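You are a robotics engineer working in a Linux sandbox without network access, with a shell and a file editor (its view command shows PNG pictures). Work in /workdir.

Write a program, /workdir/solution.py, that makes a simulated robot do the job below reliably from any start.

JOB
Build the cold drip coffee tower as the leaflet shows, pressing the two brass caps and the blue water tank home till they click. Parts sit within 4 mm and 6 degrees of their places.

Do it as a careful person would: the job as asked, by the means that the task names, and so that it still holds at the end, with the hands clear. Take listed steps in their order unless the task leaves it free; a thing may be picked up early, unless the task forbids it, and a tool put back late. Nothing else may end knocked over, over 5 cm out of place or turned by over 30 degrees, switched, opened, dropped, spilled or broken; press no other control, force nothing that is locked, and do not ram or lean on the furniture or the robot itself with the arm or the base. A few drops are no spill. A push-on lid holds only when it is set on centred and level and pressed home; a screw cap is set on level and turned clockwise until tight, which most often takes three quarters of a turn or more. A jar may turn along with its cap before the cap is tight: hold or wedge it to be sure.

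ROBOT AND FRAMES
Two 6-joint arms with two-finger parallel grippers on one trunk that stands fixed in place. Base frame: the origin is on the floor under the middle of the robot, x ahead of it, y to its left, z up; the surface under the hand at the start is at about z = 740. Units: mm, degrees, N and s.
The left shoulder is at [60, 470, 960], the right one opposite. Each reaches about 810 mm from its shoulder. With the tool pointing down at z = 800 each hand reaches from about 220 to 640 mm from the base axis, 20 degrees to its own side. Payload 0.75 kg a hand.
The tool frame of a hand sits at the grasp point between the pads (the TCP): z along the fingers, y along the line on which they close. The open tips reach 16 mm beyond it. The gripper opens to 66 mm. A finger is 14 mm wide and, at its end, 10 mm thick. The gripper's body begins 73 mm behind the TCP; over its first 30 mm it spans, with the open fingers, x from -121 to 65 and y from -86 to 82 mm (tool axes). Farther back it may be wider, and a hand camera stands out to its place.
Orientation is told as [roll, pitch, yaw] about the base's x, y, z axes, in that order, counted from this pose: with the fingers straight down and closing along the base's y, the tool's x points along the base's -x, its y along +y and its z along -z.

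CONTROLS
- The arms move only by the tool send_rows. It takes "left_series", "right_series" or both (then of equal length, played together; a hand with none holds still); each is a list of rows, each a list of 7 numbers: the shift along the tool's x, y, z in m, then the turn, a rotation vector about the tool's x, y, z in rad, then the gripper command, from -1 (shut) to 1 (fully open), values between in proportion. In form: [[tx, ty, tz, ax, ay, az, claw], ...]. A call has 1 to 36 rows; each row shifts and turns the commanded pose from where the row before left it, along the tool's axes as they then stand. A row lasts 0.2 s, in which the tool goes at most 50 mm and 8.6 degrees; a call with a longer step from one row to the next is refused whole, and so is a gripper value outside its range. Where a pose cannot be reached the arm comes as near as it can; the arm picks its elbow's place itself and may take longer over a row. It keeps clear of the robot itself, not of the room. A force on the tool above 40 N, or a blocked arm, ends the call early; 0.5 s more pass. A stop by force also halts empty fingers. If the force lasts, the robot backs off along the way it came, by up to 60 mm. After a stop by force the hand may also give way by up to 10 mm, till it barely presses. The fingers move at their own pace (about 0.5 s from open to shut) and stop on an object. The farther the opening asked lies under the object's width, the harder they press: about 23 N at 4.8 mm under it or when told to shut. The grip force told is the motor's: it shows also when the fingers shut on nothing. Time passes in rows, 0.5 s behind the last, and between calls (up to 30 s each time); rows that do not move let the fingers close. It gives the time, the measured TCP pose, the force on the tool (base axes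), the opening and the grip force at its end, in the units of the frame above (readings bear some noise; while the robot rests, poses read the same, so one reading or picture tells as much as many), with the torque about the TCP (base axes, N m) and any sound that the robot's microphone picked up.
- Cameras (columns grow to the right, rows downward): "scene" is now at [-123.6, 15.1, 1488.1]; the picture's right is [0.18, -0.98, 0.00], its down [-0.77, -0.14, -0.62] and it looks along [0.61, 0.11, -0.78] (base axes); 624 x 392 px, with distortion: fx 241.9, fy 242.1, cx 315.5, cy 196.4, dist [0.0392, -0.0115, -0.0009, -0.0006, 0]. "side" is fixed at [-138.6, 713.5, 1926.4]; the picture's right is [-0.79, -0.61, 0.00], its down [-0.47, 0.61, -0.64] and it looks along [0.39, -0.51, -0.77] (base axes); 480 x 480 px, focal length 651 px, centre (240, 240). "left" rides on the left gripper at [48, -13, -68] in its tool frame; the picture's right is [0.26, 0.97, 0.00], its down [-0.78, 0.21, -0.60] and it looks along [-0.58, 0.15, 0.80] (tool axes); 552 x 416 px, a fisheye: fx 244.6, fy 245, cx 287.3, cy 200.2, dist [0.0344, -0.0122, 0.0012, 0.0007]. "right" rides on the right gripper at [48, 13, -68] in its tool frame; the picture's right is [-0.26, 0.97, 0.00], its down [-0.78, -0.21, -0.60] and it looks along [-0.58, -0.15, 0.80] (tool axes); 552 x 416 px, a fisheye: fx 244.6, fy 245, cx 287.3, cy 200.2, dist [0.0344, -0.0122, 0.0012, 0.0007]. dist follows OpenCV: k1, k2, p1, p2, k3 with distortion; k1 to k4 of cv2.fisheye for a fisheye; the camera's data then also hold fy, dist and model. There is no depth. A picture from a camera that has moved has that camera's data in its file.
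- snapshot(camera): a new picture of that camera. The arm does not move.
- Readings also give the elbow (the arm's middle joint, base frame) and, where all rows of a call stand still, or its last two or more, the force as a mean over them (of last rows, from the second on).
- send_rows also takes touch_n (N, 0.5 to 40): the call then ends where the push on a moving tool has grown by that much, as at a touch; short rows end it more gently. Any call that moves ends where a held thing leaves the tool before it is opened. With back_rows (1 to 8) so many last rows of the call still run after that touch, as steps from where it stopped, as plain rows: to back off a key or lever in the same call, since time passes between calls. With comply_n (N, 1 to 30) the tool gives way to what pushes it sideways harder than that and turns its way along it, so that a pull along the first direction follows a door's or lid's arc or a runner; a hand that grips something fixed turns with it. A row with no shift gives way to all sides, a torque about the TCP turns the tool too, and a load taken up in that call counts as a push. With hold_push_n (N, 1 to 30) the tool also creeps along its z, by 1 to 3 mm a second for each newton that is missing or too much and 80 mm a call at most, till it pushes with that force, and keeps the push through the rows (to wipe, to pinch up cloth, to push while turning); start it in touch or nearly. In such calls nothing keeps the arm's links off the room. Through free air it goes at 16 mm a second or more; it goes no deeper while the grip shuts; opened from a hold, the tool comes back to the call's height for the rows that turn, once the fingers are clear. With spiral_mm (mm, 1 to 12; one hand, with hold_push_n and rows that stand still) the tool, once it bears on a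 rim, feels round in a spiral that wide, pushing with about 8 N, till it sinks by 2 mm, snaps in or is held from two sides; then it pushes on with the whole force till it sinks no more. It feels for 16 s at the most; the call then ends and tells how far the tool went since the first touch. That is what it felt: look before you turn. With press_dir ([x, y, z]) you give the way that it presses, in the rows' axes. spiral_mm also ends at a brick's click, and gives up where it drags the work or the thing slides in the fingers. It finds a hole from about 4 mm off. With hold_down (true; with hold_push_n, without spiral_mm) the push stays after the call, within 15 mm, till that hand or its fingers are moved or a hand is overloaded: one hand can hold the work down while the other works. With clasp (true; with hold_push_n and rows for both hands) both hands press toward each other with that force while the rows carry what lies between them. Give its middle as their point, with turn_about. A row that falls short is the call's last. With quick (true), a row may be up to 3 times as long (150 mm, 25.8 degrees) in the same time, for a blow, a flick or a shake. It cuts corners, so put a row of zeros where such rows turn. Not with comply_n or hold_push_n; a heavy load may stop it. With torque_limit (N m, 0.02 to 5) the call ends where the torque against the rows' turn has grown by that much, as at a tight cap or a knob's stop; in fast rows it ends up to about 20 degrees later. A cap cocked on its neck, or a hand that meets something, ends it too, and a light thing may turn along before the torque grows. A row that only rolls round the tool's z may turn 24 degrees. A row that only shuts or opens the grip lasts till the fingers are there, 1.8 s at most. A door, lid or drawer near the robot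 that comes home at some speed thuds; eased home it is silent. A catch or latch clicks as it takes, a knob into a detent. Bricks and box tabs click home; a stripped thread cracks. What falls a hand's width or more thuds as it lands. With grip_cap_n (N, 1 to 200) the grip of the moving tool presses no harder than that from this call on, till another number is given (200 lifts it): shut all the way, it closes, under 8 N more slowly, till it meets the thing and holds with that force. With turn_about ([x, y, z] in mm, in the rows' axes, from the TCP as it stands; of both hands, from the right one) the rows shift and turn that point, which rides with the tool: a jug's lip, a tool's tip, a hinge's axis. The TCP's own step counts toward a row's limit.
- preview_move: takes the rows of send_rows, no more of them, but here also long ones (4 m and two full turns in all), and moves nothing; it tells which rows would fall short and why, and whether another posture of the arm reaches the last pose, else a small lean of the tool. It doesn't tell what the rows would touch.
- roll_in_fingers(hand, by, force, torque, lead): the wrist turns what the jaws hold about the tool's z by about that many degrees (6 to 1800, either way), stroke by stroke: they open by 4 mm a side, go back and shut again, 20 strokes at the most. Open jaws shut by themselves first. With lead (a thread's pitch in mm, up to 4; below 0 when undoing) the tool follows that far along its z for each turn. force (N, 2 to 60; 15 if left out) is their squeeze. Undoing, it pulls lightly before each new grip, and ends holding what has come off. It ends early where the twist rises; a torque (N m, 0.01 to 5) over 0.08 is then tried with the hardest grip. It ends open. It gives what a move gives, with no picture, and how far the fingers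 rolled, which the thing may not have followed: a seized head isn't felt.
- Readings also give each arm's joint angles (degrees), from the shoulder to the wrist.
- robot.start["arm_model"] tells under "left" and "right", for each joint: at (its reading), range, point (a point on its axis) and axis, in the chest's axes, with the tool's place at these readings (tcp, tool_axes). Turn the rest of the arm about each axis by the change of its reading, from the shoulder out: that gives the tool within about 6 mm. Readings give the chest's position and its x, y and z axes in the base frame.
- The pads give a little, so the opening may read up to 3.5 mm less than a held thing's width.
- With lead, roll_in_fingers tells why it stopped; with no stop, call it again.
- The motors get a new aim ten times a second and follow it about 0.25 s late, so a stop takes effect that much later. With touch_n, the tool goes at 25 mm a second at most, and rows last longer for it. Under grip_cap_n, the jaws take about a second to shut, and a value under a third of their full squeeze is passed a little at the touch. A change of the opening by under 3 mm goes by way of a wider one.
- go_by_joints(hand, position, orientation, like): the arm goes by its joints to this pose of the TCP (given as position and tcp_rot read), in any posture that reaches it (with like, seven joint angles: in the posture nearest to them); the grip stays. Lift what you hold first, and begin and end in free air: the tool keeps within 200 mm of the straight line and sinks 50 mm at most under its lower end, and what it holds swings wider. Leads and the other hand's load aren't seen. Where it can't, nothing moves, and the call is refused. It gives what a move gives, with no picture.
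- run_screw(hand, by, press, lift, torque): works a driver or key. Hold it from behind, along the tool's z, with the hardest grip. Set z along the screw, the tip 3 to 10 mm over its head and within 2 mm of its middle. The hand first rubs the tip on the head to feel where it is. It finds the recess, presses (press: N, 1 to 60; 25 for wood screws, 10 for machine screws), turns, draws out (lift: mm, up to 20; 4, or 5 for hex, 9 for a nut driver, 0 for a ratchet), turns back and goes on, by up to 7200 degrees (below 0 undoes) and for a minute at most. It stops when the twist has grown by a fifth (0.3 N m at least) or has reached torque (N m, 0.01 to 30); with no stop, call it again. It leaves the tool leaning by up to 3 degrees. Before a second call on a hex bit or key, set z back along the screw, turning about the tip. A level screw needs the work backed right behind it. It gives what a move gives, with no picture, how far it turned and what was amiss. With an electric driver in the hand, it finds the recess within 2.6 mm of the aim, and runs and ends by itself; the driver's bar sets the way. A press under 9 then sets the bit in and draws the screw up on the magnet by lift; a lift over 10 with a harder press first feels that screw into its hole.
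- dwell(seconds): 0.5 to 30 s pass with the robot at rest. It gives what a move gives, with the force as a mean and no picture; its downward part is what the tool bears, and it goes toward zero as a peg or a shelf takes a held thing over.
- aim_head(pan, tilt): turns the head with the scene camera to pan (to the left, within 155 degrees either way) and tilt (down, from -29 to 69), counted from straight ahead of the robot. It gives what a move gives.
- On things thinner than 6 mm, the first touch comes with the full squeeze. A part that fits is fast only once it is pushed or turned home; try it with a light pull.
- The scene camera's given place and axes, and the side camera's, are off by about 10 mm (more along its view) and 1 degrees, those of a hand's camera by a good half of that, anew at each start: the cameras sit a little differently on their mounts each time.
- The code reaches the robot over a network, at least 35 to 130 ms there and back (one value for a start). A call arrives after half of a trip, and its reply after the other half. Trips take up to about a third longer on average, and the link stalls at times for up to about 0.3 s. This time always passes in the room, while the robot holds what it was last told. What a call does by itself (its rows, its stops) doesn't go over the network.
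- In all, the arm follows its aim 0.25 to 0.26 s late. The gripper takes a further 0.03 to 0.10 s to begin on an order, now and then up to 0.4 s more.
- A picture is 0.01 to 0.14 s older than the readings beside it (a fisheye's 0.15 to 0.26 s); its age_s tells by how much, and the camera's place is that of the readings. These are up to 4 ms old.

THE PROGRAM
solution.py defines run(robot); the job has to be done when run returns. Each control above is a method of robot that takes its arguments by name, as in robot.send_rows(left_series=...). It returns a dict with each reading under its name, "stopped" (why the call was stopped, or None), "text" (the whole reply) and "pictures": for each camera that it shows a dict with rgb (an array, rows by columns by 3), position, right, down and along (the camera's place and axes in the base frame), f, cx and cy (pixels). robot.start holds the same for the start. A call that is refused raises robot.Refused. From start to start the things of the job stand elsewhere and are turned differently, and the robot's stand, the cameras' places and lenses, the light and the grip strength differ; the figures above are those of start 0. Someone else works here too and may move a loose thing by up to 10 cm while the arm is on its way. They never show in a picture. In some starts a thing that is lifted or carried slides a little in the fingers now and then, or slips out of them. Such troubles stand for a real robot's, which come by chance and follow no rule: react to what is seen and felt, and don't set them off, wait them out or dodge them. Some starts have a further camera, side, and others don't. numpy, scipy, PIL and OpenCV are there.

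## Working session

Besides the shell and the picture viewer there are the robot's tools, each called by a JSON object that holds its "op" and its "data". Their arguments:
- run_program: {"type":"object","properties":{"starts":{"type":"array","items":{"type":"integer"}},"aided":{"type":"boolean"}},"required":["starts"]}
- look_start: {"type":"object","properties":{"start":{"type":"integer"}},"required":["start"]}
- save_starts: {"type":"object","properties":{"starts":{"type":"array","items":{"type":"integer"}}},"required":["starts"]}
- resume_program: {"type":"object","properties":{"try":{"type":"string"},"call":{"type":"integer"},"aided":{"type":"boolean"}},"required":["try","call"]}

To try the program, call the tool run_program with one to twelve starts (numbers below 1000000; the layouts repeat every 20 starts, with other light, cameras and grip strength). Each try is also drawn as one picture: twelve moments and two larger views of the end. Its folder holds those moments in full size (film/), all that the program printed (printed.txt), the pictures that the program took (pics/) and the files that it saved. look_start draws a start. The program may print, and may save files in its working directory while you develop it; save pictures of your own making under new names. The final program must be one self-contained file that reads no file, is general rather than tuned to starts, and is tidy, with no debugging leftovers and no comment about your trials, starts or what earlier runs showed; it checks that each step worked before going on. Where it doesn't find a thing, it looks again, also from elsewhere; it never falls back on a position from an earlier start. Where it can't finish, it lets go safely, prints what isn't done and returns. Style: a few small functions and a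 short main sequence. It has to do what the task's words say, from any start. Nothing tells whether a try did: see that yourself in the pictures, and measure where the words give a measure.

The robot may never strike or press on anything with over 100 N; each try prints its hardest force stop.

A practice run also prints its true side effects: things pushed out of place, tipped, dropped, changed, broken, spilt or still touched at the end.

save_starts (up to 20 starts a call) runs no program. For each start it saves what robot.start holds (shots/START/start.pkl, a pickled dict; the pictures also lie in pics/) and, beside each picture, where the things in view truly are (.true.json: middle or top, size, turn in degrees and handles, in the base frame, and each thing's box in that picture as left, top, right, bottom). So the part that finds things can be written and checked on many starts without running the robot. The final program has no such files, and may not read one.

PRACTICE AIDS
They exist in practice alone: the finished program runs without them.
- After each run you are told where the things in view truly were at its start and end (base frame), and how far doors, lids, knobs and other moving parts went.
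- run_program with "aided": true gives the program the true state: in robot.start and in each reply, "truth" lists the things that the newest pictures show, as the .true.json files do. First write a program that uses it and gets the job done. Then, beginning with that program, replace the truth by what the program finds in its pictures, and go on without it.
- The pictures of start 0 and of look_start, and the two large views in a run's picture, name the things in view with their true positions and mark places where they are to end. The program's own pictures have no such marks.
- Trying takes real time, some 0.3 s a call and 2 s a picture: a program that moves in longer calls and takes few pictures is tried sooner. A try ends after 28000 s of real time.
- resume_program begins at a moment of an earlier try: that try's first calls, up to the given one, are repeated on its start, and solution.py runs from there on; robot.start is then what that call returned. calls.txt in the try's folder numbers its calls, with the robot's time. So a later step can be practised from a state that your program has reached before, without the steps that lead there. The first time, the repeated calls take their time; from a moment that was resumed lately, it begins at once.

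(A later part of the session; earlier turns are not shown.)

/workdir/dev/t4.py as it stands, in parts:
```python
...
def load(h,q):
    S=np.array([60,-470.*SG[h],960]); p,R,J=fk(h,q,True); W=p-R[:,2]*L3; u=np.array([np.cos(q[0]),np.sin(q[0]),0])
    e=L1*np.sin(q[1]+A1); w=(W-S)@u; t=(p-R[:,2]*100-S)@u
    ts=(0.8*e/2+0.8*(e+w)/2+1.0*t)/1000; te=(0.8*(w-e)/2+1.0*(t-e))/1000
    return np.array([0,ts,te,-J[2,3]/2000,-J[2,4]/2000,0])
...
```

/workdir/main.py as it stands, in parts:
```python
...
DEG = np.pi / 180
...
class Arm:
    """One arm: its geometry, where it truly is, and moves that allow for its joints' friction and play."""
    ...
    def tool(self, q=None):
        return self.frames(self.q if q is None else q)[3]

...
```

```bash
cd /workdir; cat dev/vis.py dev/cam.py dev/rec.py solution.py; cat tr.py
```

```text
import numpy as np, cv2
from kin import *
from cam import Cam, ortho
def pose(x,y,z,yaw=0):
    T=np.eye(4); T[:3,:3]=Rz(np.radians(yaw)); T[:3,3]=x,y,z; return T
def pt(T,P): return np.asarray(P)@T[:3,:3].T+T[:3,3]
def inv(T):
    A=np.eye(4); A[:3,:3]=T[:3,:3].T; A[:3,3]=-T[:3,:3].T@T[:3,3]; return A
def mk(p,R):
    T=np.eye(4); T[:3,:3]=R; T[:3,3]=p; return T
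# shape items: ('rev',cx,[(r,z)..]), ('ring',cx,r,z), ('box',hx,hy,z0,z1)
def contour(shape,eye,step):
    P=[];T=[];I=[]
    def line(a,b,i):
        a,b=np.array(a,float),np.array(b,float); L=np.linalg.norm(b-a); n=int(L/step)
        if n<1: return
        t=(np.arange(n)+.5)/n; P.append(a+t[:,None]*(b-a)); T.append(np.tile((b-a)/L,(n,1))); I.extend([i]*n)
    def ring(cx,r,z,i):
        n=max(8,int(2*np.pi*r/step)); a=np.arange(n)*2*np.pi/n; c,s=np.cos(a),np.sin(a)
        P.append(np.c_[cx+r*c,r*s,z+0*a]); T.append(np.c_[-s,c,0*a]); I.extend([i]*n)
    for k,it in enumerate(shape):
        if it[0]=='ring': ring(*it[1:],(k,0))
        elif it[0]=='box':
            _,x,y,z0,z1=it; C=[(x,y),(-x,y),(-x,-y),(x,-y)]
            for j,(a,b) in enumerate(zip(C,C[1:]+C[:1])):
                line((*a,z1),(*b,z1),(k,j%2)); line((*a,z0),(*b,z0),(k,2+j%2)); line((*a,z0),(*a,z1),(k,4))
        else:
            _,cx,pr=it; d=np.hypot(eye[0]-cx,eye[1]); az=np.arctan2(eye[1],eye[0]-cx)
            for j,(r,z) in enumerate(pr): ring(cx,r,z,(k,j))
            for j,((r0,z0),(r1,z1)) in enumerate(zip(pr,pr[1:])):
                if z1<=z0: continue
                c=(r0+(r1-r0)*(eye[2]-z0)/(z1-z0))/d
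                if abs(c)<1:
                    for a in (az+np.arccos(c),az-np.arccos(c)):
                        line((cx+r0*np.cos(a),r0*np.sin(a),z0),(cx+r1*np.cos(a),r1*np.sin(a),z1),(k,100+j))
    return np.vstack(P),np.vstack(T),np.array(I)
def hidden(shape,P,eye,grow=-0.35):
    D=eye-P; D=np.where(np.abs(D)<1e-9,1e-9,D); out=np.zeros(len(P),bool)
    def slab(i,a,b):
        u,v=(a-grow-P[:,i])/D[:,i],(b+grow-P[:,i])/D[:,i]; return np.minimum(u,v),np.maximum(u,v)
    for it in shape:
        if it[0]=='box':
            S=[slab(0,-it[1],it[1]),slab(1,-it[2],it[2]),slab(2,it[3],it[4])]
            out|=np.maximum(np.max([s[0] for s in S],0),0)<np.minimum(np.min([s[1] for s in S],0),1)
        elif it[0]=='rev':
            x,y=P[:,0]-it[1],P[:,1]; a=D[:,0]**2+D[:,1]**2; b=(x*D[:,0]+y*D[:,1])/a
            for (r0,z0),(r1,z1) in zip(it[2],it[2][1:]):
                if z1<=z0: continue
                q=b*b-(x*x+y*y-(min(r0,r1)+grow)**2)/a; w=np.sqrt(np.maximum(q,0)); lo,hi=slab(2,z0,z1)
                out|=(q>0)&(np.maximum(np.maximum(lo,-b-w),0)<np.minimum(np.minimum(hi,-b+w),1))
    return out
def prep(c):
    f=np.log(cv2.GaussianBlur(c.rgb.astype(np.float32),(0,0),0.7)+12)
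    l=f.mean(2); c.feat=np.dstack([l,1.6*(f[...,0]-f[...,2]),1.6*(f[...,1]-l)*1.5])
    c.gx=cv2.Sobel(c.feat,-1,1,0,ksize=3)/8; c.gy=cv2.Sobel(c.feat,-1,0,1,ksize=3)/8
    c.ok=np.ones(l.shape,bool)
    if c.fish:
        v,u=np.mgrid[:l.shape[0],:l.shape[1]]; c.ok&=np.hypot(u-c.c[0],v-c.c[1])<270
    c.ok[:3]=c.ok[-3:]=False; c.ok[:,:3]=c.ok[:,-3:]=False
    return c
def at(img,uv):
    s=uv.shape[:-1]; u=uv.reshape(s[0],-1,2).astype(np.float32)
    return cv2.remap(img,u[...,0],u[...,1],cv2.INTER_LINEAR,borderMode=cv2.BORDER_REPLICATE).reshape(s+img.shape[2:])
def normals(c,P,T):
    uv=c.proj(P); t=c.proj(P+0.2*T)-uv; t/=np.linalg.norm(t,axis=-1,keepdims=True)+1e-12
    return uv,np.stack([-t[...,1],t[...,0]],-1)
def visible(c,objs,i,px=3):
    shape,T,clear=objs[i]; eye=pt(inv(T),c.p); step=max(0.8,np.linalg.norm(eye)/c.f[0]*px)
    P,Tn,I=contour(shape,eye,step); W=pt(T,P); uv=c.proj(W)
    ok=at(c.ok.astype(np.float32),uv)>0.99
    for s,A,cl in objs:
        if not cl: ok&=~hidden(s,pt(inv(A),W),pt(inv(A),c.p),-0.35 if A is T else 1.0)
    return P[ok],Tn[ok],I[ok]
def match(c,uv,n,rad):
    s=np.arange(-rad-1,rad+1.01,0.5); Q=uv[:,None]+s[:,None]*n[:,None]; t=np.stack([n[:,1],-n[:,0]],-1)[:,None]
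    g=sum(at(c.gx,Q+k*t)*n[:,None,:1]+at(c.gy,Q+k*t)*n[:,None,1:] for k in (-1,0,1))/3
    m=np.linalg.norm(g,axis=-1); pk=np.zeros_like(m); pk[:,1:-1]=m[:,1:-1]*((m[:,1:-1]>=m[:,2:])&(m[:,1:-1]>m[:,:-2]))
    k=np.clip(np.argmax(pk/(pk+0.05)*np.exp(-0.5*(s/(rad*0.8))**2),1),1,len(s)-2); i=np.arange(len(k))
    a,b,d=m[i,k-1],m[i,k],m[i,k+1]; off=s[k]+0.25*np.clip((a-d)/np.minimum(a-2*b+d,-1e-9),-2,2)
    st=pk[i,k]; return off,st**2/(st**2+0.02**2)
def resp(c,uv,n):
    gx,gy=at(c.gx,uv),at(c.gy,uv)
    a=np.linalg.norm(gx*n[...,:1]+gy*n[...,1:],axis=-1); b=np.linalg.norm(gx*n[...,1:]-gy*n[...,:1],axis=-1)
    a=np.maximum(a-b,0); return a/(a+0.03)
def draw(c,objs,scale=2,idx=None):
    im=cv2.resize(c.rgb,None,fx=scale,fy=scale,interpolation=cv2.INTER_CUBIC)
    for i in (range(len(objs)) if idx is None else idx):
        P,_,_=visible(c,objs,i,3)
        for u,v in c.proj(pt(objs[i][1],P)): cv2.circle(im,(int(round((u+.5)*scale-.5)),int(round((v+.5)*scale-.5))),0 if scale<3 else 1,(0,255,0),-1)
    return im
SH={'base':[('box',100,55,0,5),('box',98,53,5,20),('rev',72,[(5,20),(5,37)]),('rev',-72,[(5,20),(5,37)]),('ring',0,34,25),('ring',0,30,25)],
'dark post':[('rev',0,[(10.5,0),(10.5,92),(5,92),(5,118)])],
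'pale post':[('rev',0,[(10.5,0),(10.5,80),(5,80),(5,89),(4,89),(4,99)])],
'dark shelf':[('box',90,28,0,9),('ring',72,6,9),('ring',-72,6,9),('ring',0,18,9)],
'pale shelf':[('box',90,28,0,9),('ring',72,6,9),('ring',-72,6,9),('ring',0,10,9)],
'beaker':[('rev',0,[(28,0),(28,70)])],
'funnel':[('rev',0,[(17,0),(17,15),(26,15),(26,60)])],
'filter':[('rev',0,[(21.5,0),(21.5,3),(3,3),(3,14),(6,14),(6,28)])],
'dish':[('rev',0,[(22,0),(22,7),(27.5,7),(27.5,17)])],
'cap':[('rev',0,[(11,0),(11,15),(5,20)])],
'nozzle':[('rev',0,[(4,0),(4,8),(9,8),(9,18),(18,18),(18,34)]),('ring',0,10,34)],
'tank':[('rev',0,[(9,0),(9,12),(29,12),(29,72)])],
'lid':[('rev',0,[(25,0),(25,6),(29,6),(29,12),(9,12),(9,26)])]}
CLEAR=('beaker','funnel','tank')
def kind(n):
    w=n.split()
    if w[1]=='tower' and w[0] in('dark','pale'): return w[0]+' '+w[2]
    return 'filter' if 'filter' in n else w[-1]
def objs_of(truth):
    return [(SH[kind(t['name'])],pose(*t['centre'][:2],t['foot_top_z'][0],t['yaw']),kind(t['name']) in CLEAR) for t in truth],[kind(t['name']) for t in truth]
def fitcam(c,objs,use,coarse=True):
    def pts():
        A=[(visible(c,objs,i),objs[i][1]) for i in use]
        return np.vstack([pt(T,v[0]) for v,T in A]),np.vstack([v[1]@T[:3,:3].T for v,T in A])
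    if coarse:
        for rng,st in ((7,1.0),(1.2,0.4)):
            P,T=pts(); P,T=P[::2],T[::2]; uv,n=normals(c,P,T); C=(P-c.p)@c.R
            g=np.radians(np.arange(-rng,rng+.01,st)); best=(-1,)
            for z in g[::2] if st>.5 else g:
                V=np.array([[x,y,z] for x in g for y in g]); M=Rot.from_rotvec(V).as_matrix()
                s=resp(c,c.pix(np.einsum('nj,mjk->mnk',C,M)),n[None]).mean(1)
                if s.max()>best[0]: best=(s.max(),M[s.argmax()])
            c.R=c.R@best[1]
    for rad in (7,5,4,3,2,2,1.5):
        P,T=pts(); uv,n=normals(c,P,T); off,w=match(c,uv,n,rad); C=(P-c.p)@c.R
        J=np.array([((c.pix(C-np.eye(3)[k]*.1)-uv)*n).sum(1)/.1 for k in range(3)]+[((c.pix(C@ex(np.eye(3)[k]*1e-3))-uv)*n).sum(1)/1e-3 for k in range(3)]).T
        x=np.zeros(6)
        for _ in range(6):
            r=off-J@x; ww=w/(1+(r/(rad*0.3))**2); H=J.T@(J*ww[:,None])+np.diag([.01]*3+[10]*3); x=np.linalg.solve(H,J.T@(ww*off))
        c.p=c.p+c.R@x[:3]; c.R=c.R@ex(x[3:])
    return ww.mean(),len(ww),H
import numpy as np, cv2
from kin import *
class Cam:
    def __init__(s,pic):
        s.pic=pic; s.rgb=pic['rgb']; s.p=np.array(pic['position'],float)
        U,_,V=np.linalg.svd(np.array([pic['right'],pic['down'],pic['along']],float).T); s.R=U@V
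        s.f=np.array([pic['f'],pic.get('fy',pic['f'])]); s.c=np.array([pic['cx'],pic['cy']]); s.k=np.array(pic.get('dist',np.zeros(5))); s.fish=pic.get('model')=='fisheye'
    def pix(s,C):
        k=s.k
        if s.fish:
            r=np.hypot(C[...,0],C[...,1])+1e-9; t=np.arctan2(r,C[...,2]); u=t*t
            return C[...,:2]*(t*(1+u*(k[0]+u*(k[1]+u*(k[2]+u*k[3]))))/r)[...,None]*s.f+s.c
        z=np.maximum(C[...,2],1e-3); x=C[...,0]/z; y=C[...,1]/z; u=x*x+y*y; g=1+u*(k[0]+u*(k[1]+u*k[4]))
        return np.stack([x*g+2*k[2]*x*y+k[3]*(u+2*x*x),y*g+k[2]*(u+2*y*y)+2*k[3]*x*y],-1)*s.f+s.c
    def proj(s,P): return s.pix((np.asarray(P,float)-s.p)@s.R)
    def sample(s,uv,img=None):
        uv=uv.astype(np.float32); return cv2.remap(s.rgb if img is None else img,uv[...,0],uv[...,1],cv2.INTER_CUBIC)
def ortho(c,o,a,b,ra,rb,ppm,grid=10,gam=0.7):
    A,B=np.meshgrid(np.arange(ra[0],ra[1],1/ppm),np.arange(rb[0],rb[1],1/ppm))
    im=c.sample(c.proj(np.asarray(o)+A[...,None]*a+B[...,None]*b)); im=(255*(im/255)**gam).astype(np.uint8); g=im.copy()
    for v in range(int(np.ceil(ra[0]/grid))*grid,int(ra[1]),grid):
        x=int((v-ra[0])*ppm); cv2.line(g,(x,0),(x,9999),(255,0,0) if v==0 else (0,120,255),1)
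        if v%(2*grid)==0: cv2.putText(im,str(v),(x+1,12),0,0.4,(255,0,0)); cv2.putText(g,str(v),(x+1,12),0,0.4,(255,0,0))
    for v in range(int(np.ceil(rb[0]/grid))*grid,int(rb[1]),grid):
        y=int((v-rb[0])*ppm); cv2.line(g,(0,y),(9999,y),(255,0,0) if v==0 else (0,120,255),1)
        if v%(2*grid)==0: cv2.putText(im,str(v),(1,y-1),0,0.4,(255,0,0)); cv2.putText(g,str(v),(1,y-1),0,0.4,(255,0,0))
    return cv2.addWeighted(im,0.7,g,0.3,0)
import pickle,time
class Rec:
    """records every call"""
    def __init__(s,robot):
        s.robot=robot; s.start=robot.start; s.Refused=robot.Refused; s.log=[dict(call='start',kw={},r=robot.start,wall=time.time())]; s.last=robot.start; s.t0=time.time()
    def __getattr__(s,n):
        f=getattr(s.robot,n)
        def g(**kw):
            r=f(**kw); s.log.append(dict(call=n,kw=kw,r=r,wall=time.time())); s.last=r
            if r.get('stopped'): print('  STOPPED',len(s.log)-1,n,r['stopped'][:150])
            return r
        return g
    def note(s,**k): s.log[-1].update(k)
    def save(s):
        print('calls',len(s.log)-1,'wall',round(time.time()-s.t0),'cpu',round(time.process_time())); pickle.dump(s.log,open('log.pkl','wb'))
import sys; sys.path[:0]=['/workdir/dev','/workdir']
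from main import *
from rec import Rec
D={'left':np.radians([-2.1,-.2,0,4.8,-1.6,1.4]),'right':np.radians([1.1,-.4,.3,-2.1,-1.5,.5])}
def run(robot):
    robot=Rec(robot); arms=[]; arms+=[Arm(robot,h,arms) for h in('left','right')]; A={a.name:a for a in arms}
    for a in arms: a.offset=D[a.name]; a.anchor()
    def plane(a,p,tilt): return shift(*p)@turn(2,np.arctan2(*(np.array(p)-a.shoulder)[1::-1]))@turn(1,-tilt*DEG)@TOOL_DOWN
    def go(h,p,tilt,snap=True):
        a=A[h]; q=a.solve(plane(a,p,tilt)); q0=a.q
        if np.isnan(q[0]): print('unreach',p); return
        n=int(max(norm(a.tool()[:3,3]-p)/30,np.abs(q-q0).max()/(6*DEG)))+2; t=np.linspace(0,1,n+1)[1:,None]; t=t*t*(3-2*t)
        a.follow(q0+(q-q0)*t); robot.note(h=h,aim=q,q=a.q,read=a.read,cmd=a.command,q0=q0)
        if snap: robot.snapshot(camera=h); robot.note(h=h,q=a.q,read=a.read,play=a.play)
    def side(h,xy,z,tilt=42,back=5,top=880):
        d=np.array(xy)-A[h].shoulder[:2]; p=np.array(xy)-back*d/norm(d)
        go(h,[*p,top],tilt,snap=False); go(h,[*p,z+35],tilt); go(h,[*p,z],tilt); go(h,[*p,top],tilt,snap=False)
    try:
        go('left',[400,450,1050],10,snap=False)
        h='right'
        side(h,[428,-264],790,42,45); side(h,[533,-222],772,42,0); side(h,[295,-181],770,45,15); side(h,[264,-69],772,45,15)
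        side(h,[400,-77],795,40,0)
        go(h,[400,-400,1050],0,snap=False)
        h='left'
        side(h,[437,328],772,45,10); side(h,[616,188],772,45,25,950); 
        go(h,[400,330,950],30,snap=False); side(h,[283,196],790,42,45,950)
        go(h,[340,100,950],20); go(h,[360,80,900],30); go(h,[360,180,905],30)
        go(h,[400,400,1050],0,snap=False)
        rng=np.random.default_rng(0)
        for h in A:
            s=1 if h=='left' else -1
            for k in range(10):
                p=np.array([rng.uniform(300,600),s*rng.uniform(100,330),rng.uniform(930,1080)]); t=rng.uniform(0,50)
                go(h,p,t,False); go(h,p-[0,0,15],t,False); go(h,p-[0,0,22],t,False); go(h,p,t,False)
            go(h,[400,400*s,1050],0,snap=False)
    finally: robot.save()
import json,glob,pickle
def truth(s):
    out={}
    for f in glob.glob(f'shots/{s}/pics/*.true.json'):
        for t in json.load(open(f))['things']:
            out[(t['name'],tuple(t['centre']))]=t
    return [out[k] for k in sorted(out)]
if __name__=='__main__':
  for s in range(20):
    d=pickle.load(open(f'shots/{s}/start.pkl','rb'))
    print('==',s,d['left_position'],d['right_position'],d['head pan, tilt'],d['chest position'],list(d['pictures']),d['pictures']['scene']['position'])
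    for t in truth(s): print('  ',t['name'][:20].ljust(20),[int(v) for v in t['centre']],[int(v) for v in t['size']],int(t['yaw']),t['tilt'])
```

View /workdir/start0/pics/000_scene.png

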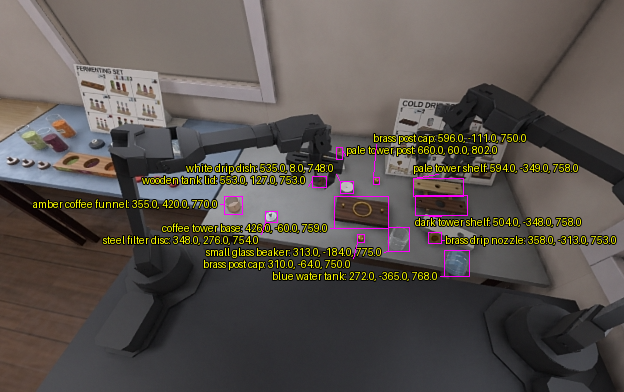

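```bash
cd /workdir; cat > dev/t5.py <<'E'
import sys,pickle; sys.path[:0]=['/workdir/dev','/workdir']
from main import *
np.set_printoptions(precision=2,suppress=True,linewidth=200)
class R: pass
for s in (9,29):
    L=pickle.load(open(f'runs/010_start{s}/log.pkl','rb')); r=R(); r.start=L[0]['r']; arms=[]; arms+=[Arm(r,h,arms) for h in('left','right')]; A={a.name:a for a in arms}
    print(s)
    for i,e in enumerate(L):
        if 'aim' in e and s==9:
            a=A[e['h']]; T=a.tool(e['aim']); 
            print(i,e['h'][0],T[:3,3].round(0),'mv',((e['aim']-e['q0'])/DEG).round(1),'lead',(e['cmd']-e['read'])/DEG,'err',(a.tool(e['q'])[:3,3]-T[:3,3]).round(1))
E
python3 dev/t5.py | cut -c1-190 | head -150
```

```text
9
3 l [ 400.  450. 1050.] mv [ 52.2 -34.5  36.9  -4.8 -11.6  52.1] lead [ 0.21 -1.85  0.09 -0.18 -0.2   0.04] err [ 0.3 -0.6 -6.3]
4 r [ 389. -286.  880.] mv [  5.1  -9.7  54.6   2.1 -86.  -23.5] lead [ 0.24 -1.64  0.39  2.16 -0.82 -2.09] err [-1.8 -1.5 -4.9]
5 r [ 389. -286.  825.] mv [  0.1  11.1   1.8   2.  -14.   -1.9] lead [ 0.14  0.23  0.34  0.56 -0.9  -0.21] err [-3.5 -1.5 -7. ]
7 r [ 389. -286.  790.] mv [-0.   7.4 -0.2  0.4 -8.6  0.3] lead [ 0.14 -0.16 -0.41  0.26 -0.49 -0.02] err [-2.3 -1.3 -6.3]
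9 r [ 389. -286.  880.] mv [ -0.  -21.   -1.8  -0.   21.8  -0.2] lead [-0.23 -1.76 -0.87 -6.8   0.37  6.4 ] err [-3.8 -0.8 -5.7]
10 r [ 533. -222.  880.] mv [ -1.9  22.4 -35.4  -6.6  12.1   6.8] lead [-0.03  0.01 -0.92 -0.97  0.1   1.05] err [-2.9 -2.2 -7.9]
11 r [ 533. -222.  807.] mv [  0.1   9.1   1.1  -0.5 -11.3   0.9] lead [ 0.07  0.04 -0.23  3.15 -0.38 -3.23] err [-4.5 -1.1 -6.2]
13 r [ 533. -222.  772.] mv [-0.1  4.9 -1.1  3.8 -4.6 -3.6] lead [-0.32  0.18 -0.76 -1.8  -0.48  1.6 ] err [-0.7 -0.6 -1.3]
15 r [ 533. -222.  880.] mv [ -0.1 -15.   -1.1  -2.1  15.9   1.7] lead [-0.27 -2.46 -0.6   1.66 -0.17 -1.83] err [ -1.7  -1.4 -10.2]
16 r [ 286. -193.  880.] mv [ 23.1 -26.7  40.8   2.  -18.4  -1.9] lead [-0.01 -1.32  0.32 -2.03 -1.01  2.17] err [ 0.1 -0.1  1.8]
17 r [ 286. -193.  805.] mv [ -0.1  19.1   1.8  -2.  -20.8   2. ] lead [-0.09  0.15  0.15 -0.04 -0.42 -0.01] err [-0.2 -0.2 -0.4]
19 r [ 286. -193.  770.] mv [-0.   9.4 -1.1 -0.  -8.3  0.2] lead [-0.11  2.25 -1.04  0.38 -2.05 -0.15] err [-0.6  0.7  7.9]
21 r [ 286. -193.  880.] mv [ -0.  -26.2  -1.    0.4  27.4  -0. ] lead [-0.27 -0.28 -0.49 -1.92 -1.38  1.74] err [ 0.5 -0.5  6.1]
22 r [257. -82. 880.] mv [ 12.2  12.8 -15.5  -1.6   2.8   1.5] lead [ 0.18  1.5  -0.68 -1.54 -1.51  1.64] err [ 0.  -2.2  4.2]
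23 r [257. -82. 807.] mv [  0.1  14.4   1.3  -1.5 -16.1   1.5] lead [-0.14  1.87 -0.12 -0.94 -2.16  0.74] err [-2.  -2.1  3.3]
25 r [257. -82. 772.] mv [-0.2  8.2 -1.1 -0.9 -7.6  0.9] lead [-0.46  7.7  -1.59 -1.21 -7.85  0.99] err [-2.2 -2.6 29.5]
27 r [257. -82. 880.] mv [ -0.2 -14.   -1.5  -0.9  14.5   0.9] lead [-0.07  3.55  1.7   2.79 -8.2  -3.09] err [ 1.9  2.1 34.1]
28 r [400. -77. 880.] mv [-13.9  17.1 -20.1   3.1   7.8  -3.2] lead [-0.64  3.97  1.34  1.37 -6.69 -1.3 ] err [-3.1  1.  22.9]
29 r [400. -77. 830.] mv [ -0.6   9.    3.5   2.  -13.9  -1.8] lead [-0.46  4.83  1.28  1.78 -7.29 -1.72] err [-1.7 -0.8 22.4]
31 r [400. -77. 795.] mv [ -0.2   8.2   1.3   2.1 -11.   -1.8] lead [-0.43  5.58 -0.42  4.37 -5.97 -4.63] err [-5.1 -5.1 18.3]
33 r [400. -77. 880.] mv [-0.1 -8.  -2.5  4.7  9.  -4.4] lead [-0.42  1.57  1.76  1.5  -7.08 -1.59] err [-0.2 -0.9 23.6]
34 r [ 400. -400. 1050.] mv [-37.6 -19.6 -12.3   1.5  70.6  -1.5] lead [-0.97 -2.27  7.12  0.57 -7.67 -0.96] err [ 4.9  4.  27.9]
35 l [428. 332. 880.] mv [-17.3  11.6  36.2  -0.  -83.3  -0.2] lead [-0.41  0.16  0.06 -0.85 -0.39  0.86] err [-2.6  2.7 -8.2]
36 l [428. 332. 807.] mv [ -0.3  14.7   1.2  -0.7 -17.2   1.1] lead [-0.34  0.29  0.12 -0.74 -0.74  0.6 ] err [-3.   1.6 -5.1]
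38 l [428. 332. 772.] mv [-0.1  7.7 -1.  -0.4 -7.8  0.4] lead [-0.19  0.35 -0.7   0.02 -0.75  0.31] err [-3.4  2.2 -3.9]
40 l [428. 332. 880.] mv [  0.  -24.2  -0.9   0.5  24.2   0. ] lead [ 0.02 -1.9  -0.61  1.9  -0.14 -1.91] err [-2.8  0.2 -5.7]
41 l [594. 199. 950.] mv [ -6.   22.8 -53.    1.7  29.   -2.2] lead [-0.06 -0.48 -0.82 -0.59  0.28  0.53] err [ -1.2   0.5 -12.8]
42 l [594. 199. 807.] mv [  0.1  13.8   5.1  -1.1 -20.2   0.4] lead [ 0.11 -0.24  0.19  1.88 -0.67 -2.1 ] err [-1.5  0.9 -5.7]
44 l [594. 199. 772.] mv [-0.   4.2 -0.7  2.2 -4.2 -2.4] lead [-0.09 -0.03 -0.78  1.39 -0.54 -1.35] err [-1.5  0.1 -2.4]
46 l [594. 199. 950.] mv [  0.1 -19.6  -4.9   1.2  24.3  -1.6] lead [ 0.22 -2.8  -0.84 -0.32  0.25  0.05] err [ -0.8   0.8 -14.8]
47 l [400. 330. 950.] mv [  4.6 -36.7  41.   -0.8   9.3   0.1] lead [ 0.05 -1.63  0.29 -0.19 -0.04 -0.13] err [0.1 1.1 1.2]
48 l [255. 231. 950.] mv [-28.6 -16.   19.3  -0.2 -15.3  -0.1] lead [-0.19 -1.16  0.32  0.25 -0.81 -0.27] err [-0.1  0.   3.1]
49 l [255. 231. 825.] mv [ -0.   30.2   9.6   0.3 -39.4  -0.1] lead [-0.94  0.16  0.09 -1.19 -0.18  0.28] err [0.5 0.2 0.9]
51 l [255. 231. 790.] mv [ -0.5  11.6  -0.3  -1.4 -10.9   0.3] lead [-0.63  3.24 -0.56 -1.27 -3.67  0.76] err [ 0.5 -2.3 10.1]
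53 l [255. 231. 950.] mv [ -0.2 -38.   -9.2  -1.3  47.4   0.4] lead [-0.42 -0.17  0.36  0.23 -2.11 -0.75] err [-0.6 -0.   9.3]
54 l [340. 100. 950.] mv [ -2.   38.9 -47.3   0.2  30.6  -0.7] lead [-0.23  0.65 -0.09  0.25 -1.15 -0.39] err [-3.1 -0.1  2.6]
56 l [360.  80. 900.] mv [  0.7   5.1   7.    0.3 -22.6  -0.5] lead [-0.07  0.73  1.14  0.66 -2.4  -0.74] err [ 0.8 -0.4  5.2]
58 l [360. 180. 905.] mv [  8.2 -12.2  17.7   0.7  -5.9  -0.5] lead [-0.16 -1.13  1.28  0.75 -2.36 -1.06] err [ 1.4 -0.2  3.6]
60 l [ 400.  400. 1050.] mv [ 32.1  -5.4 -27.8   0.6  62.8  -0.6] lead [ 0.04 -2.26  0.88  0.05 -1.23 -0.47] err [ 3.2 -0.6 -0.2]
61 l [491. 162. 936.] mv [-23.9  38.3 -35.3  -0.1  -4.5  -0.1] lead [-0.17 -0.3   0.76  0.19 -1.64 -0.24] err [ 0.1 -2.9 -4. ]
62 l [491. 162. 921.] mv [ 0.2 -0.4  2.9  0.1 -2.8  0.2] lead [ 0.02 -2.34  2.22  0.21 -2.24  0.05] err [ 2.4 -2.2  2.5]
63 l [491. 162. 914.] mv [ 0.  -0.3  2.4  0.1 -1.9  0.2] lead [-0.06 -2.08  2.06  0.22 -2.08 -0.15] err [ 2.5 -1.4  2.5]
64 l [491. 162. 936.] mv [-0.1 -1.  -2.   0.1  3.3  0.1] lead [-0.21 -2.64  0.9   0.21 -1.32 -0.17] err [-0.8 -1.  -5.8]
65 l [ 544.  310. 1021.] mv [ 17.3 -30.4  37.9   0.1 -44.1   0.1] lead [-0.13 -2.18  1.69  0.71 -2.17 -0.58] err [ 1.1 -0.4 -3.8]
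66 l [ 544.  310. 1006.] mv [-0.1  0.1  2.4  0.6 -3.1 -0.3] lead [-0.13  0.28  1.68  0.2  -2.37 -0.32] err [-0.6 -1.   0.7]
67 l [544. 310. 999.] mv [ 0.2  0.4  1.1 -0.1 -1.7  0. ] lead [-0.01  0.15  1.47  0.6  -2.   -0.44] err [-0.3 -1.2 -1.4]
68 l [ 544.  310. 1021.] mv [ 0.  -1.2 -2.9  0.5  4.  -0.1] lead [-0.11 -2.45  1.07  0.77 -1.93 -0.72] err [ 0.2 -0.5 -4.1]
69 l [ 463.  315. 1052.] mv [ -2.8   6.  -22.2   0.5  51.4  -0.1] lead [-0.29 -0.36  1.22  0.18 -1.55 -0.21] err [ 1.7  0.  -1.5]
70 l [ 463.  315. 1037.] mv [-0.  -0.7  3.6 -0.1 -3.3  0.1] lead [-0.19 -2.95  2.74  0.12 -2.44  0.13] err [ 3.7 -1.5  0.7]
71 l [ 463.  315. 1030.] mv [ 0.1 -0.8  2.6 -0.1 -1.7  0.1] lead [ 0.01 -2.67  2.52  0.11 -2.06 -0.09] err [ 3.6 -1.2 -1.7]
72 l [ 463.  315. 1052.] mv [ 0.  -0.7 -3.6 -0.1  4.3  0.1] lead [-0.06 -2.73  1.56  0.23 -1.69  0.03] err [ 1.9 -0.3 -0.3]
73 l [559. 225. 975.] mv [ -5.2  11.6  -0.5  -0.  -32.3   0.1] lead [-0.45 -0.13  1.03  0.26 -1.83 -0.34] err [ 1.6  1.3 -1.7]
74 l [559. 225. 960.] mv [-0.2  0.3  2.   0.  -2.3  0. ] lead [-0.35 -0.14  1.49  0.27 -1.71 -0.34] err [-0.9  0.8 -4.4]
75 l [559. 225. 953.] mv [-0.   0.1  0.4  0.  -0.8  0. ] lead [-0.2  -0.22  1.59  0.32 -1.83 -0.36] err [-1.4 -0.8 -3.4]
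76 l [559. 225. 975.] mv [ 0.1 -1.  -3.2  0.1  3.9  0. ] lead [-0.11 -2.81  0.51  0.35 -1.16 -0.34] err [-0.8  1.1 -9.3]
77 l [ 308.  129. 1031.] mv [-27.8 -34.   37.7   0.1 -15.8   0. ] lead [-0.56 -1.78  1.93  0.53 -2.21 -0.65] err [0.3 1.4 4.8]
78 l [ 308.  129. 1016.] mv [-0.2  1.3  2.4  0.3 -3.2 -0.3] lead [-0.27  0.54  1.49  0.49 -2.01 -0.96] err [-2.4  0.9  2.3]
79 l [ 308.  129. 1009.] mv [ 0.1  1.   0.6  0.2 -1.4 -0.3] lead [ 0.05  0.56  1.57  0.25 -2.27 -0.36] err [-1.6  1.1  1.9]
80 l [ 308.  129. 1031.] mv [ 0.1 -0.6 -3.3  0.   4.  -0.1] lead [-0.23 -1.47  0.62  0.47 -1.84 -0.56] err [-1.2  3.4  2.5]
81 l [ 485.  188. 1080.] mv [ 20.2   8.3 -11.1   0.2 -13.9  -0.1] lead [-0.03  0.17  0.34  0.77 -1.99 -0.65] err [-1.7 -0.6 -3.9]
82 l [ 485.  188. 1065.] mv [ 0.1  0.5  1.8  0.5 -2.7 -0.1] lead [-0.19  0.14  1.62  0.82 -2.16 -0.79] err [-0.   0.5 -1.4]
83 l [ 485.  188. 1058.] mv [-0.1  0.2  1.   0.4 -1.4 -0.1] lead [-0.32  0.13  1.53  0.33 -2.11 -0.37] err [-0.4  0.1 -1.7]
84 l [ 485.  188. 1080.] mv [ 0.  -0.9 -3.4 -0.1  4.1 -0. ] lead [-0.24 -2.23  0.74  0.85 -1.52 -0.97] err [-0.6 -2.2 -1.8]
85 l [ 506.  250. 1033.] mv [  7.4  13.3 -20.    0.6  36.1  -0.3] lead [ 0.08 -0.51  1.31  0.27 -1.85 -0.24] err [ 1.3 -1.7 -2.4]
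86 l [ 506.  250. 1018.] mv [ 0.1 -0.5  3.2 -0.1 -3.1  0.3] lead [-0.05 -2.81  2.35  0.3  -2.32 -0.07] err [ 2.6 -0.6 -0.1]
87 l [ 506.  250. 1011.] mv [-0.  -0.4  1.9 -0.1 -1.5  0.3] lead [-0.05 -2.65  2.31  0.31 -2.07 -0.1 ] err [ 2.5 -0.6 -0.1]
88 l [ 506.  250. 1033.] mv [-0.  -0.7 -3.2 -0.1  4.1  0.2] lead [-0.04 -2.43  0.45  0.22 -0.96 -0.18] err [ 1.4  0.3 -5.3]
89 l [ 341.  266. 1009.] mv [ -9.7 -25.7  34.5  -0.2  -5.1   0.1] lead [-0.2  -1.54  1.86  0.12 -2.16 -0.09] err [-0.9  0.8  3. ]
90 l [341. 266. 994.] mv [ 0.1  1.3  2.1 -0.3 -3.   0.1] lead [-0.21  0.57  1.48  0.43 -2.11 -0.58] err [-1.3  2.3  0.9]
91 l [341. 266. 987.] mv [-0.2  1.   0.5  0.  -1.4 -0.3] lead [-0.53  0.77  1.14  0.46 -1.88 -0.97] err [-1.6  2.4  0.1]
92 l [ 341.  266. 1009.] mv [-0.2 -0.4 -3.9  0.   4.6 -0.3] lead [-0.08 -1.28  0.52  0.15 -1.58 -0.09] err [-2.4  0.4  2.7]
93 l [ 446.  305. 1070.] mv [ 13.1  11.6 -23.5  -0.2   9.9   0.4] lead [ 0.15 -0.49  1.13  0.18 -1.47 -0.4 ] err [ 2.4 -2.  -3.3]
94 l [ 446.  305. 1055.] mv [ 0.2 -0.8  3.2 -0.3 -2.9 -0. ] lead [-0.01 -2.43  2.41  0.21 -2.33 -0.38] err [ 3.1 -0.6 -0.1]
95 l [ 446.  305. 1048.] mv [ 0.  -0.6  2.  -0.2 -1.6 -0. ] lead [-0.05 -2.22  2.12  0.22 -2.29 -0.41] err [ 1.2  0.5 -0.3]
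96 l [ 446.  305. 1070.] mv [-0.  -0.4 -3.8 -0.2  4.  -0. ] lead [-0.28 -2.44  1.21  0.22 -1.64 -0.35] err [ 1.7  0.  -0.6]
97 l [ 400.  400. 1050.] mv [11.6 -2.5  4.9 -0.2 15.3 -0. ] lead [-0.31 -2.17  2.37  0.17 -1.71 -0.59] err [1.7 2.5 1.5]
98 r [ 471. -174. 1019.] mv [ 23.7  19.8 -11.8   0.2 -24.3  -0.5] lead [-0.08 -0.27  6.63  0.34 -8.22 -0.37] err [ 3.   3.6 10.8]
99 r [ 471. -174. 1004.] mv [-0.1 -2.3  8.9 -0.  -8.9  0.2] lead [-0.54 -2.95  7.97  0.34 -8.52 -0.4 ] err [ 7.5  6.2 25. ]
100 r [ 471. -174.  997.] mv [-0.1 -1.8  8.9 -0.  -7.4 -0.2] lead [-0.43 -2.37  7.04  0.39 -7.95 -0.32] err [ 6.9  4.1 26.1]
101 r [ 471. -174. 1019.] mv [ 0.1 -1.5  3.   0.  -1.3  0.2] lead [-0.2  -2.99  7.94  0.35 -8.02 -0.44] err [ 6.   6.6 25.4]
102 r [ 417. -305.  964.] mv [-11.1 -26.8  54.8  -0.  -41.6  -0.2] lead [-0.39  1.19  5.43  0.74 -8.99 -0.54] err [ 3.9 -0.1 38. ]
103 r [ 417. -305.  949.] mv [ 0.1  4.2  6.1  0.4 -8.8 -0.1] lead [-0.01  4.07  4.47  0.86 -8.97 -0.73] err [ 0.8 -1.1 24.6]
104 r [ 417. -305.  942.] mv [ 0.   2.8  3.9  0.5 -6.8 -0.1] lead [-0.18  4.07  4.28  1.18 -9.05 -0.94] err [-0.6 -1.  19.6]
105 r [ 417. -305.  964.] mv [-0.1 -0.3  0.2  0.8 -0.6 -0.1] lead [-0.77  1.28  4.56  1.64 -8.78 -1.46] err [-1.7 -2.2 24.6]
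106 r [ 325. -292. 1048.] mv [  9.   -5.2 -11.6   1.   36.4  -0.6] lead [-0.57 -1.91  7.06  0.73 -7.68 -0.94] err [ 2.   4.5 29.3]
107 r [ 325. -292. 1033.] mv [-0.5 -0.6  9.1  0.1 -8.9 -0.2] lead [-0.74 -1.51  7.43  0.62 -8.3  -0.65] err [ 5.   5.3 26.6]
108 r [ 325. -292. 1026.] mv [-0.3 -0.1  6.3 -0.  -5.2  0.2] lead [-0.7  -0.99  7.09  0.64 -8.19 -0.72] err [ 4.4  3.9 26.3]
109 r [ 325. -292. 1048.] mv [-0.1 -0.1  0.7 -0.   0.9 -0.4] lead [-0.58 -1.37  6.93  0.54 -7.67 -0.86] err [-5.1 -2.8 17.5]
110 r [ 435. -283.  965.] mv [ -7.5  26.9 -12.6  -0.1  -7.1  -0.1] lead [-0.49  2.    3.67  0.49 -7.21 -0.47] err [ 6.3  0.9 10. ]
111 r [ 435. -283.  950.] mv [ 0.1  0.2  4.7  0.5 -4.8  0.3] lead [-0.11  2.17  4.27  0.55 -7.27 -0.29] err [-0.9 -0.6  3.5]
112 r [ 435. -283.  943.] mv [ 0.1  0.2  1.9 -0.1 -3.1  0.1] lead [-0.19  2.5   3.99  0.35 -7.29 -0.42] err [-2.3 -1.8  3.6]
113 r [ 435. -283.  965.] mv [-0.  -1.1 -2.1  0.2  2.3 -0. ] lead [-0.25 -1.03  5.17  0.7  -7.7  -0.89] err [-0.4  0.1 21.9]
114 r [ 421. -146.  944.] mv [ 15.4  -0.7  14.6   0.1 -41.5  -0. ] lead [-0.13  0.74  4.01  0.88 -7.79 -0.9 ] err [-1.7 -2.9 15.4]
115 r [ 421. -146.  929.] mv [ 0.   3.1  1.8  0.3 -4.4 -0. ] lead [-0.13  3.44  3.31  0.7  -7.74 -0.48] err [-4.3 -4.5  4.1]
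116 r [ 421. -146.  922.] mv [ 0.   1.7  0.2  0.1 -2.7  0.2] lead [-0.16  3.67  3.12  0.99 -7.77 -0.64] err [-3.7 -4.3  3.5]
117 r [ 421. -146.  944.] mv [ 0.  -0.8 -2.5  0.4  2.7 -0.3] lead [-0.3   0.19  3.62  1.15 -7.29 -1.32] err [-2.5 -2.  15.2]
118 r [ 390. -255.  960.] mv [ -8.9 -21.1  34.3   0.4 -32.8  -0.3] lead [ -0.66   3.12   4.62   4.59 -10.02  -4.42] err [-0.8 -2.7 25.5]
119 r [ 390. -255.  945.] mv [-0.1  5.7  2.6  3.9 -6.6 -3.4] lead [ -0.27   5.81   3.61   4.85 -10.18  -4.91] err [-4.1 -7.3 10.9]
120 r [ 390. -255.  938.] mv [ 0.3  3.9  0.5  3.8 -4.6 -3.6] lead [ -0.1    6.27   3.46   6.11 -10.58  -6.34] err [-5.3 -6.3 11. ]
121 r [ 390. -255.  960.] mv [ 0.1 -0.  -2.4  5.1  2.1 -5. ] lead [-0.28  2.78  4.13  2.84 -9.97 -2.52] err [-4.2 -3.3 19.7]
122 r [ 410. -124. 1024.] mv [ 11.4  14.9 -25.1   1.5   9.3  -1.3] lead [-0.33  2.3   3.79  1.52 -7.61 -1.52] err [-3.  -0.5 -8.6]
123 r [ 410. -124. 1009.] mv [-0.2 -0.3  3.6 -0.1 -7.3  0. ] lead [-0.65  0.49  4.89  1.59 -8.36 -1.64] err [ 2.8  2.2 11.8]
124 r [ 410. -124. 1002.] mv [-0.2  1.   2.1  1.4 -1.9  0. ] lead [-0.39  3.08  4.22  1.68 -8.15 -1.22] err [ 1.6 -0.3  0.1]
125 r [ 410. -124. 1024.] mv [ 0.1 -1.7 -2.4  0.1  4.   0.3] lead [-0.18 -0.13  4.51  1.51 -7.63 -1.21] err [-0.8 -0.7  3.3]
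126 r [ 432. -320. 1005.] mv [-22.7  -5.1   2.1  -0.1  25.8  -0.8] lead [-0.49 -0.68  6.45  0.79 -7.72 -0.73] err [-2.5 -1.9  3.2]
127 r [ 432. -320.  990.] mv [-0.   0.   4.2  0.3 -6.8  0.8] lead [-0.27 -0.03  5.96  0.72 -8.52 -0.42] err [ 6.1  3.4 16.3]
128 r [ 432. -320.  983.] mv [ 0.2  1.   2.9 -0.9 -1.9  0.3] lead [-0.25  2.71  4.88  0.76 -8.03 -0.75] err [3.1 1.2 0.2]
129 r [ 432. -320. 1005.] mv [-0.1 -1.6 -2.5  0.2  4.3 -0.1] lead [-0.84 -0.83  5.35  0.98 -7.65 -0.97] err [0.3 1.7 8. ]
130 r [ 486. -329. 1072.] mv [ -3.7   5.6 -17.3  -0.4   8.4   0.3] lead [-0.83  0.1   6.25  0.67 -7.57 -0.76] err [ 4.9  4.4 -5.8]
131 r [ 486. -329. 1057.] mv [-0.3 -2.9  6.1  0.  -6.1 -0.1] lead [-0.67 -1.9   7.18  0.74 -8.07 -0.93] err [11.4  4.1  5.6]
132 r [ 486. -329. 1050.] mv [-0.1 -1.5  3.9  0.1 -1.3  0.2] lead [-0.67 -1.56  6.74  1.16 -7.74 -0.92] err [8.9 3.7 6.2]
133 r [ 486. -329. 1072.] mv [-0.1 -1.1 -2.  -0.1  4.5 -0.2] lead [-0.65 -1.95  7.04  0.56 -7.46 -0.88] err [ 4.5  2.1 13.2]
134 r [ 400. -400. 1050.] mv [-6.7 -5.5 10.4 -0.1 18.1  0.2] lead [-0.77 -1.71  7.11  0.52 -7.12 -0.71] err [0.8 1.6 5.8]
29
```

```bash
cd /workdir; cat > dev/t6.py <<'E'
import sys,pickle; sys.path[:0]=['/workdir/dev','/workdir']
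from main import *
np.set_printoptions(precision=2,suppress=True,linewidth=200)
L=pickle.load(open(f'runs/010_start9/log.pkl','rb'))
for i in (17,19,25,31,51):
    e=L[i]; print(i,e['r']['text'][:900]); print(e['aim']/DEG,e['read']/DEG,e['cmd']/DEG)
print(L[0]['r']['arm_model']['right'])
print(L[25]['r'].keys())
E
python3 dev/t6.py
```

```text
17 t: 26.4
left_position: [393.3, 447.3, 1042.8]
left_tcp_rot: [-4.9, -7.5, 0.9]
left_force: [4.1, -0.6, 0.4]
left_moment: [0.03, 0.04, -0.03]
left_opening: 66.0
left_grip_force: 0.1
left_joint angles: [1.1, -9.7, 0.0, 104.5, 4.8, 77.6, 1.0]
left_elbow: [69.1, 472.0, 1263.8]
right_position: [291.2, -203.4, 798.6]
right_tcp_rot: [0.3, -43.3, 47.7]
right_force: [1.7, 2.4, 4.5]
right_moment: [-0.15, 0.17, -0.05]
right_opening: 66.2
right_grip_force: 0.1
right_joint angles: [49.6, 15.4, 0.0, 149.3, 2.1, -28.0, -0.5]
right_elbow: [147.3, -367.0, 1230.9]
right joints allow a turn about the tool's z of: [90.0, -10.0]
chest position: [-0.1, 0.2, 960.0]
chest axes: [[1.0, 0.0, 0.0], [0.0, 1.0, 0.0], [0.0, 0.0, 1.0]]
head pan, tilt: [1.0, 46.2]
[ 50.85  14.74 149.44   0.   -29.17  -0.  ] [ 49.59  15.36 149.39   2.11 -28.01  -0.49] [ 49.51  15.5  149.55   2.07 -28.43  -0.5 ]
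19 t: 28.0
left_position: [393.3, 447.3, 1042.9]
left_tcp_rot: [-4.9, -7.5, 0.9]
left_force: [3.5, 0.5, -0.3]
left_moment: [0.0, 0.04, 0.01]
left_opening: 66.0
left_grip_force: 0.1
left_joint angles: [1.1, -9.7, 0.0, 104.5, 4.8, 77.6, 1.0]
left_elbow: [69.1, 472.0, 1263.8]
right_position: [293.0, -201.0, 772.8]
right_tcp_rot: [0.1, -43.8, 48.1]
right_force: [-3.2, -2.9, 6.2]
right_moment: [-0.18, 0.21, -0.09]
right_opening: 66.2
right_grip_force: 0.0
right_joint angles: [49.6, 22.8, 0.0, 148.3, 1.7, -34.8, -0.3]
right_elbow: [171.1, -339.3, 1211.1]
right hand out of reach, approached as far as the arm can: row 4 (row 4: the arm would meet the robot's body; short by 7.0 mm and 0.0 degrees)
right joints allow a turn about the tool's z of: [90.0, 0.0]
chest position: [-0.1, 0.2, 960.0]
chest axes: [[1.0, 0.0, 0.0], [0.0, 1.0, 0.0], [0.0, 0.0, 1.0]]
head pan, tilt: [1.0, 46.2]
[ 50.85  24.27 148.43   0.   -37.7   -0.  ] [ 49.61  22.76 148.33   1.69 -34.83  -0.3 ] [ 49.51  25.01 147.29   2.07 -36.88  -0.45]
25 t: 35.0
left_position: [392.9, 447.3, 1043.6]
left_tcp_rot: [-4.9, -7.6, 0.9]
left_force: [2.9, -1.0, 0.9]
left_moment: [-0.03, 0.05, -0.03]
left_opening: 66.0
left_grip_force: 0.1
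left_joint angles: [1.1, -9.8, 0.0, 104.5, 4.8, 77.6, 1.0]
left_elbow: [69.1, 472.0, 1263.8]
right_position: [263.6, -91.7, 796.5]
right_tcp_rot: [0.7, -42.6, 59.8]
right_force: [-3.3, -4.2, 4.8]
right_moment: [-0.19, 0.12, 0.0]
right_opening: 66.2
right_grip_force: 0.1
right_joint angles: [62.1, 22.1, 0.0, 132.9, 3.0, -17.6, -1.2]
right_elbow: [138.6, -321.9, 1215.7]
right hand out of reach, approached as far as the arm can: row 3 (row 3: the arm would meet the robot's body; short by 19.0 mm and 0.0 degrees)
right joints allow a turn about the tool's z of: [90.0, 0.0]
chest position: [-0.1, 0.2, 960.0]
chest axes: [[1.0, 0.0, 0.0], [0.0, 1.0, 0.0], [0.0, 0.0, 1.0]]
head pan, tilt: [1.0, 46.2]
[ 63.01  28.11 132.57   0.   -25.68   0.  ] [ 62.11  22.05 133.     3.01 -17.61  -1.18] [ 61.65  29.74 131.41   1.8  -25.46  -0.19]
31 t: 42.0
left_position: [392.8, 447.4, 1044.1]
left_tcp_rot: [-4.9, -7.7, 0.9]
left_force: [2.4, 0.5, -1.0]
left_moment: [-0.01, 0.0, 0.03]
left_opening: 66.0
left_grip_force: 0.0
left_joint angles: [1.1, -9.9, 0.0, 104.6, 4.8, 77.6, 1.0]
left_elbow: [68.0, 469.6, 1265.5]
right_position: [400.4, -93.0, 806.4]
right_tcp_rot: [1.0, -36.8, 46.0]
right_force: [1.6, 1.6, 2.9]
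right_moment: [-0.13, 0.15, -0.04]
right_opening: 66.2
right_grip_force: 0.1
right_joint angles: [48.0, 28.3, 0.0, 111.5, -2.6, 3.4, 4.1]
right_elbow: [191.2, -325.3, 1196.4]
right joints allow a turn about the tool's z of: [180.0, -200.0]
chest position: [-0.1, 0.2, 960.0]
chest axes: [[1.0, 0.0, 0.0], [0.0, 1.0, 0.0], [0.0, 0.0, 1.0]]
head pan, tilt: [1.0, 46.2]
[ 49.11  31.34 110.85   0.    -2.19   0.  ] [ 47.96  28.29 111.55  -2.58   3.39   4.12] [ 47.53  33.87 111.14   1.79  -2.57  -0.51]
51 t: 74.1
left_position: [266.9, 243.6, 795.6]
left_tcp_rot: [-2.6, -40.4, -42.0]
left_force: [-3.4, 4.5, 5.5]
left_moment: [0.17, 0.19, -0.03]
left_opening: 66.0
left_grip_force: 0.2
left_joint angles: [48.7, 11.7, 0.0, 157.2, 3.5, -29.3, 2.0]
left_elbow: [137.4, 381.3, 1242.8]
left hand out of reach, approached as far as the arm can: row 4 (row 4: the arm would meet the robot's body; short by 9.0 mm and 0.0 degrees)
right_position: [401.1, -398.0, 1084.4]
right_tcp_rot: [1.9, 1.3, 11.1]
right_force: [2.3, 1.5, 0.3]
right_moment: [-0.03, -0.05, -0.05]
right_opening: 66.2
right_grip_force: 0.1
right_joint angles: [10.8, -1.0, 0.0, 86.7, 1.9, 95.8, -0.1]
right_elbow: [113.0, -462.5, 1262.0]
left joints allow a turn about the tool's z of: [0.0, 0.0]
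chest position: [-0.1, 0.2, 960.0]
chest axes: [[1.0, 0.0, 0.0], [0.0, 1.0, 0.0], [0.0, 0.0, 1.0]]
head pan, tilt: [1.0, 46.2]
[-50.87  14.46 157.53   0.   -33.99  -0.  ] [-48.7   11.64 157.19  -3.52 -29.32  -2.02] [-49.33  14.88 156.64  -4.78 -32.99  -1.26]
{'at': [23.09, 8.9, 0.0, 87.14, 0.0, 84.59, 22.96], 'range': [[-175.0, 175.0], [-104.0, 70.0], [0.0, 0.0], [2.0, 178.0], [-175.0, 175.0], [-105.0, 126.0], [-175.0, 175.0]], 'point': [[60.0, -470.0, -48.1], [60.0, -470.0, 0.0], [60.0, -470.0, 0.0], [156.8, -428.7, 287.2], [339.8, -350.7, 266.1], [431.3, -311.7, 255.6], [430.2, -312.2, 150.9]], 'axis': [[0.0, 0.0, 1.0], [-0.3921, 0.9199, 0.0], [0.0, 0.0, 0.0], [-0.3921, 0.9199, 0.0], [0.9148, 0.3899, -0.1052], [-0.3921, 0.9199, -0.0001], [-0.01, -0.0044, -0.9999]], 'slides': [False, False, False, False, False, False, False], 'tcp': [429.3, -312.6, 55.9], 'tool_axes': [[-1.0, -0.0014, 0.0092], [-0.0015, 1.0, -0.0043], [-0.0092, -0.0044, -0.9999]]}
dict_keys(['stopped', 'text', 't', 'left_position', 'left_tcp_rot', 'left_force', 'left_moment', 'left_opening', 'left_grip_force', 'left_joint angles', 'left_elbow', 'right_position', 'right_tcp_rot', 'right_force', 'right_moment', 'right_opening', 'right_grip_force', 'right_joint angles', 'right_elbow', 'right hand out of reach, approached as far as the arm can', "right joints allow a turn about the tool's z of", 'chest position', 'chest axes', 'head pan, tilt', 'truth', 'pictures'])
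```

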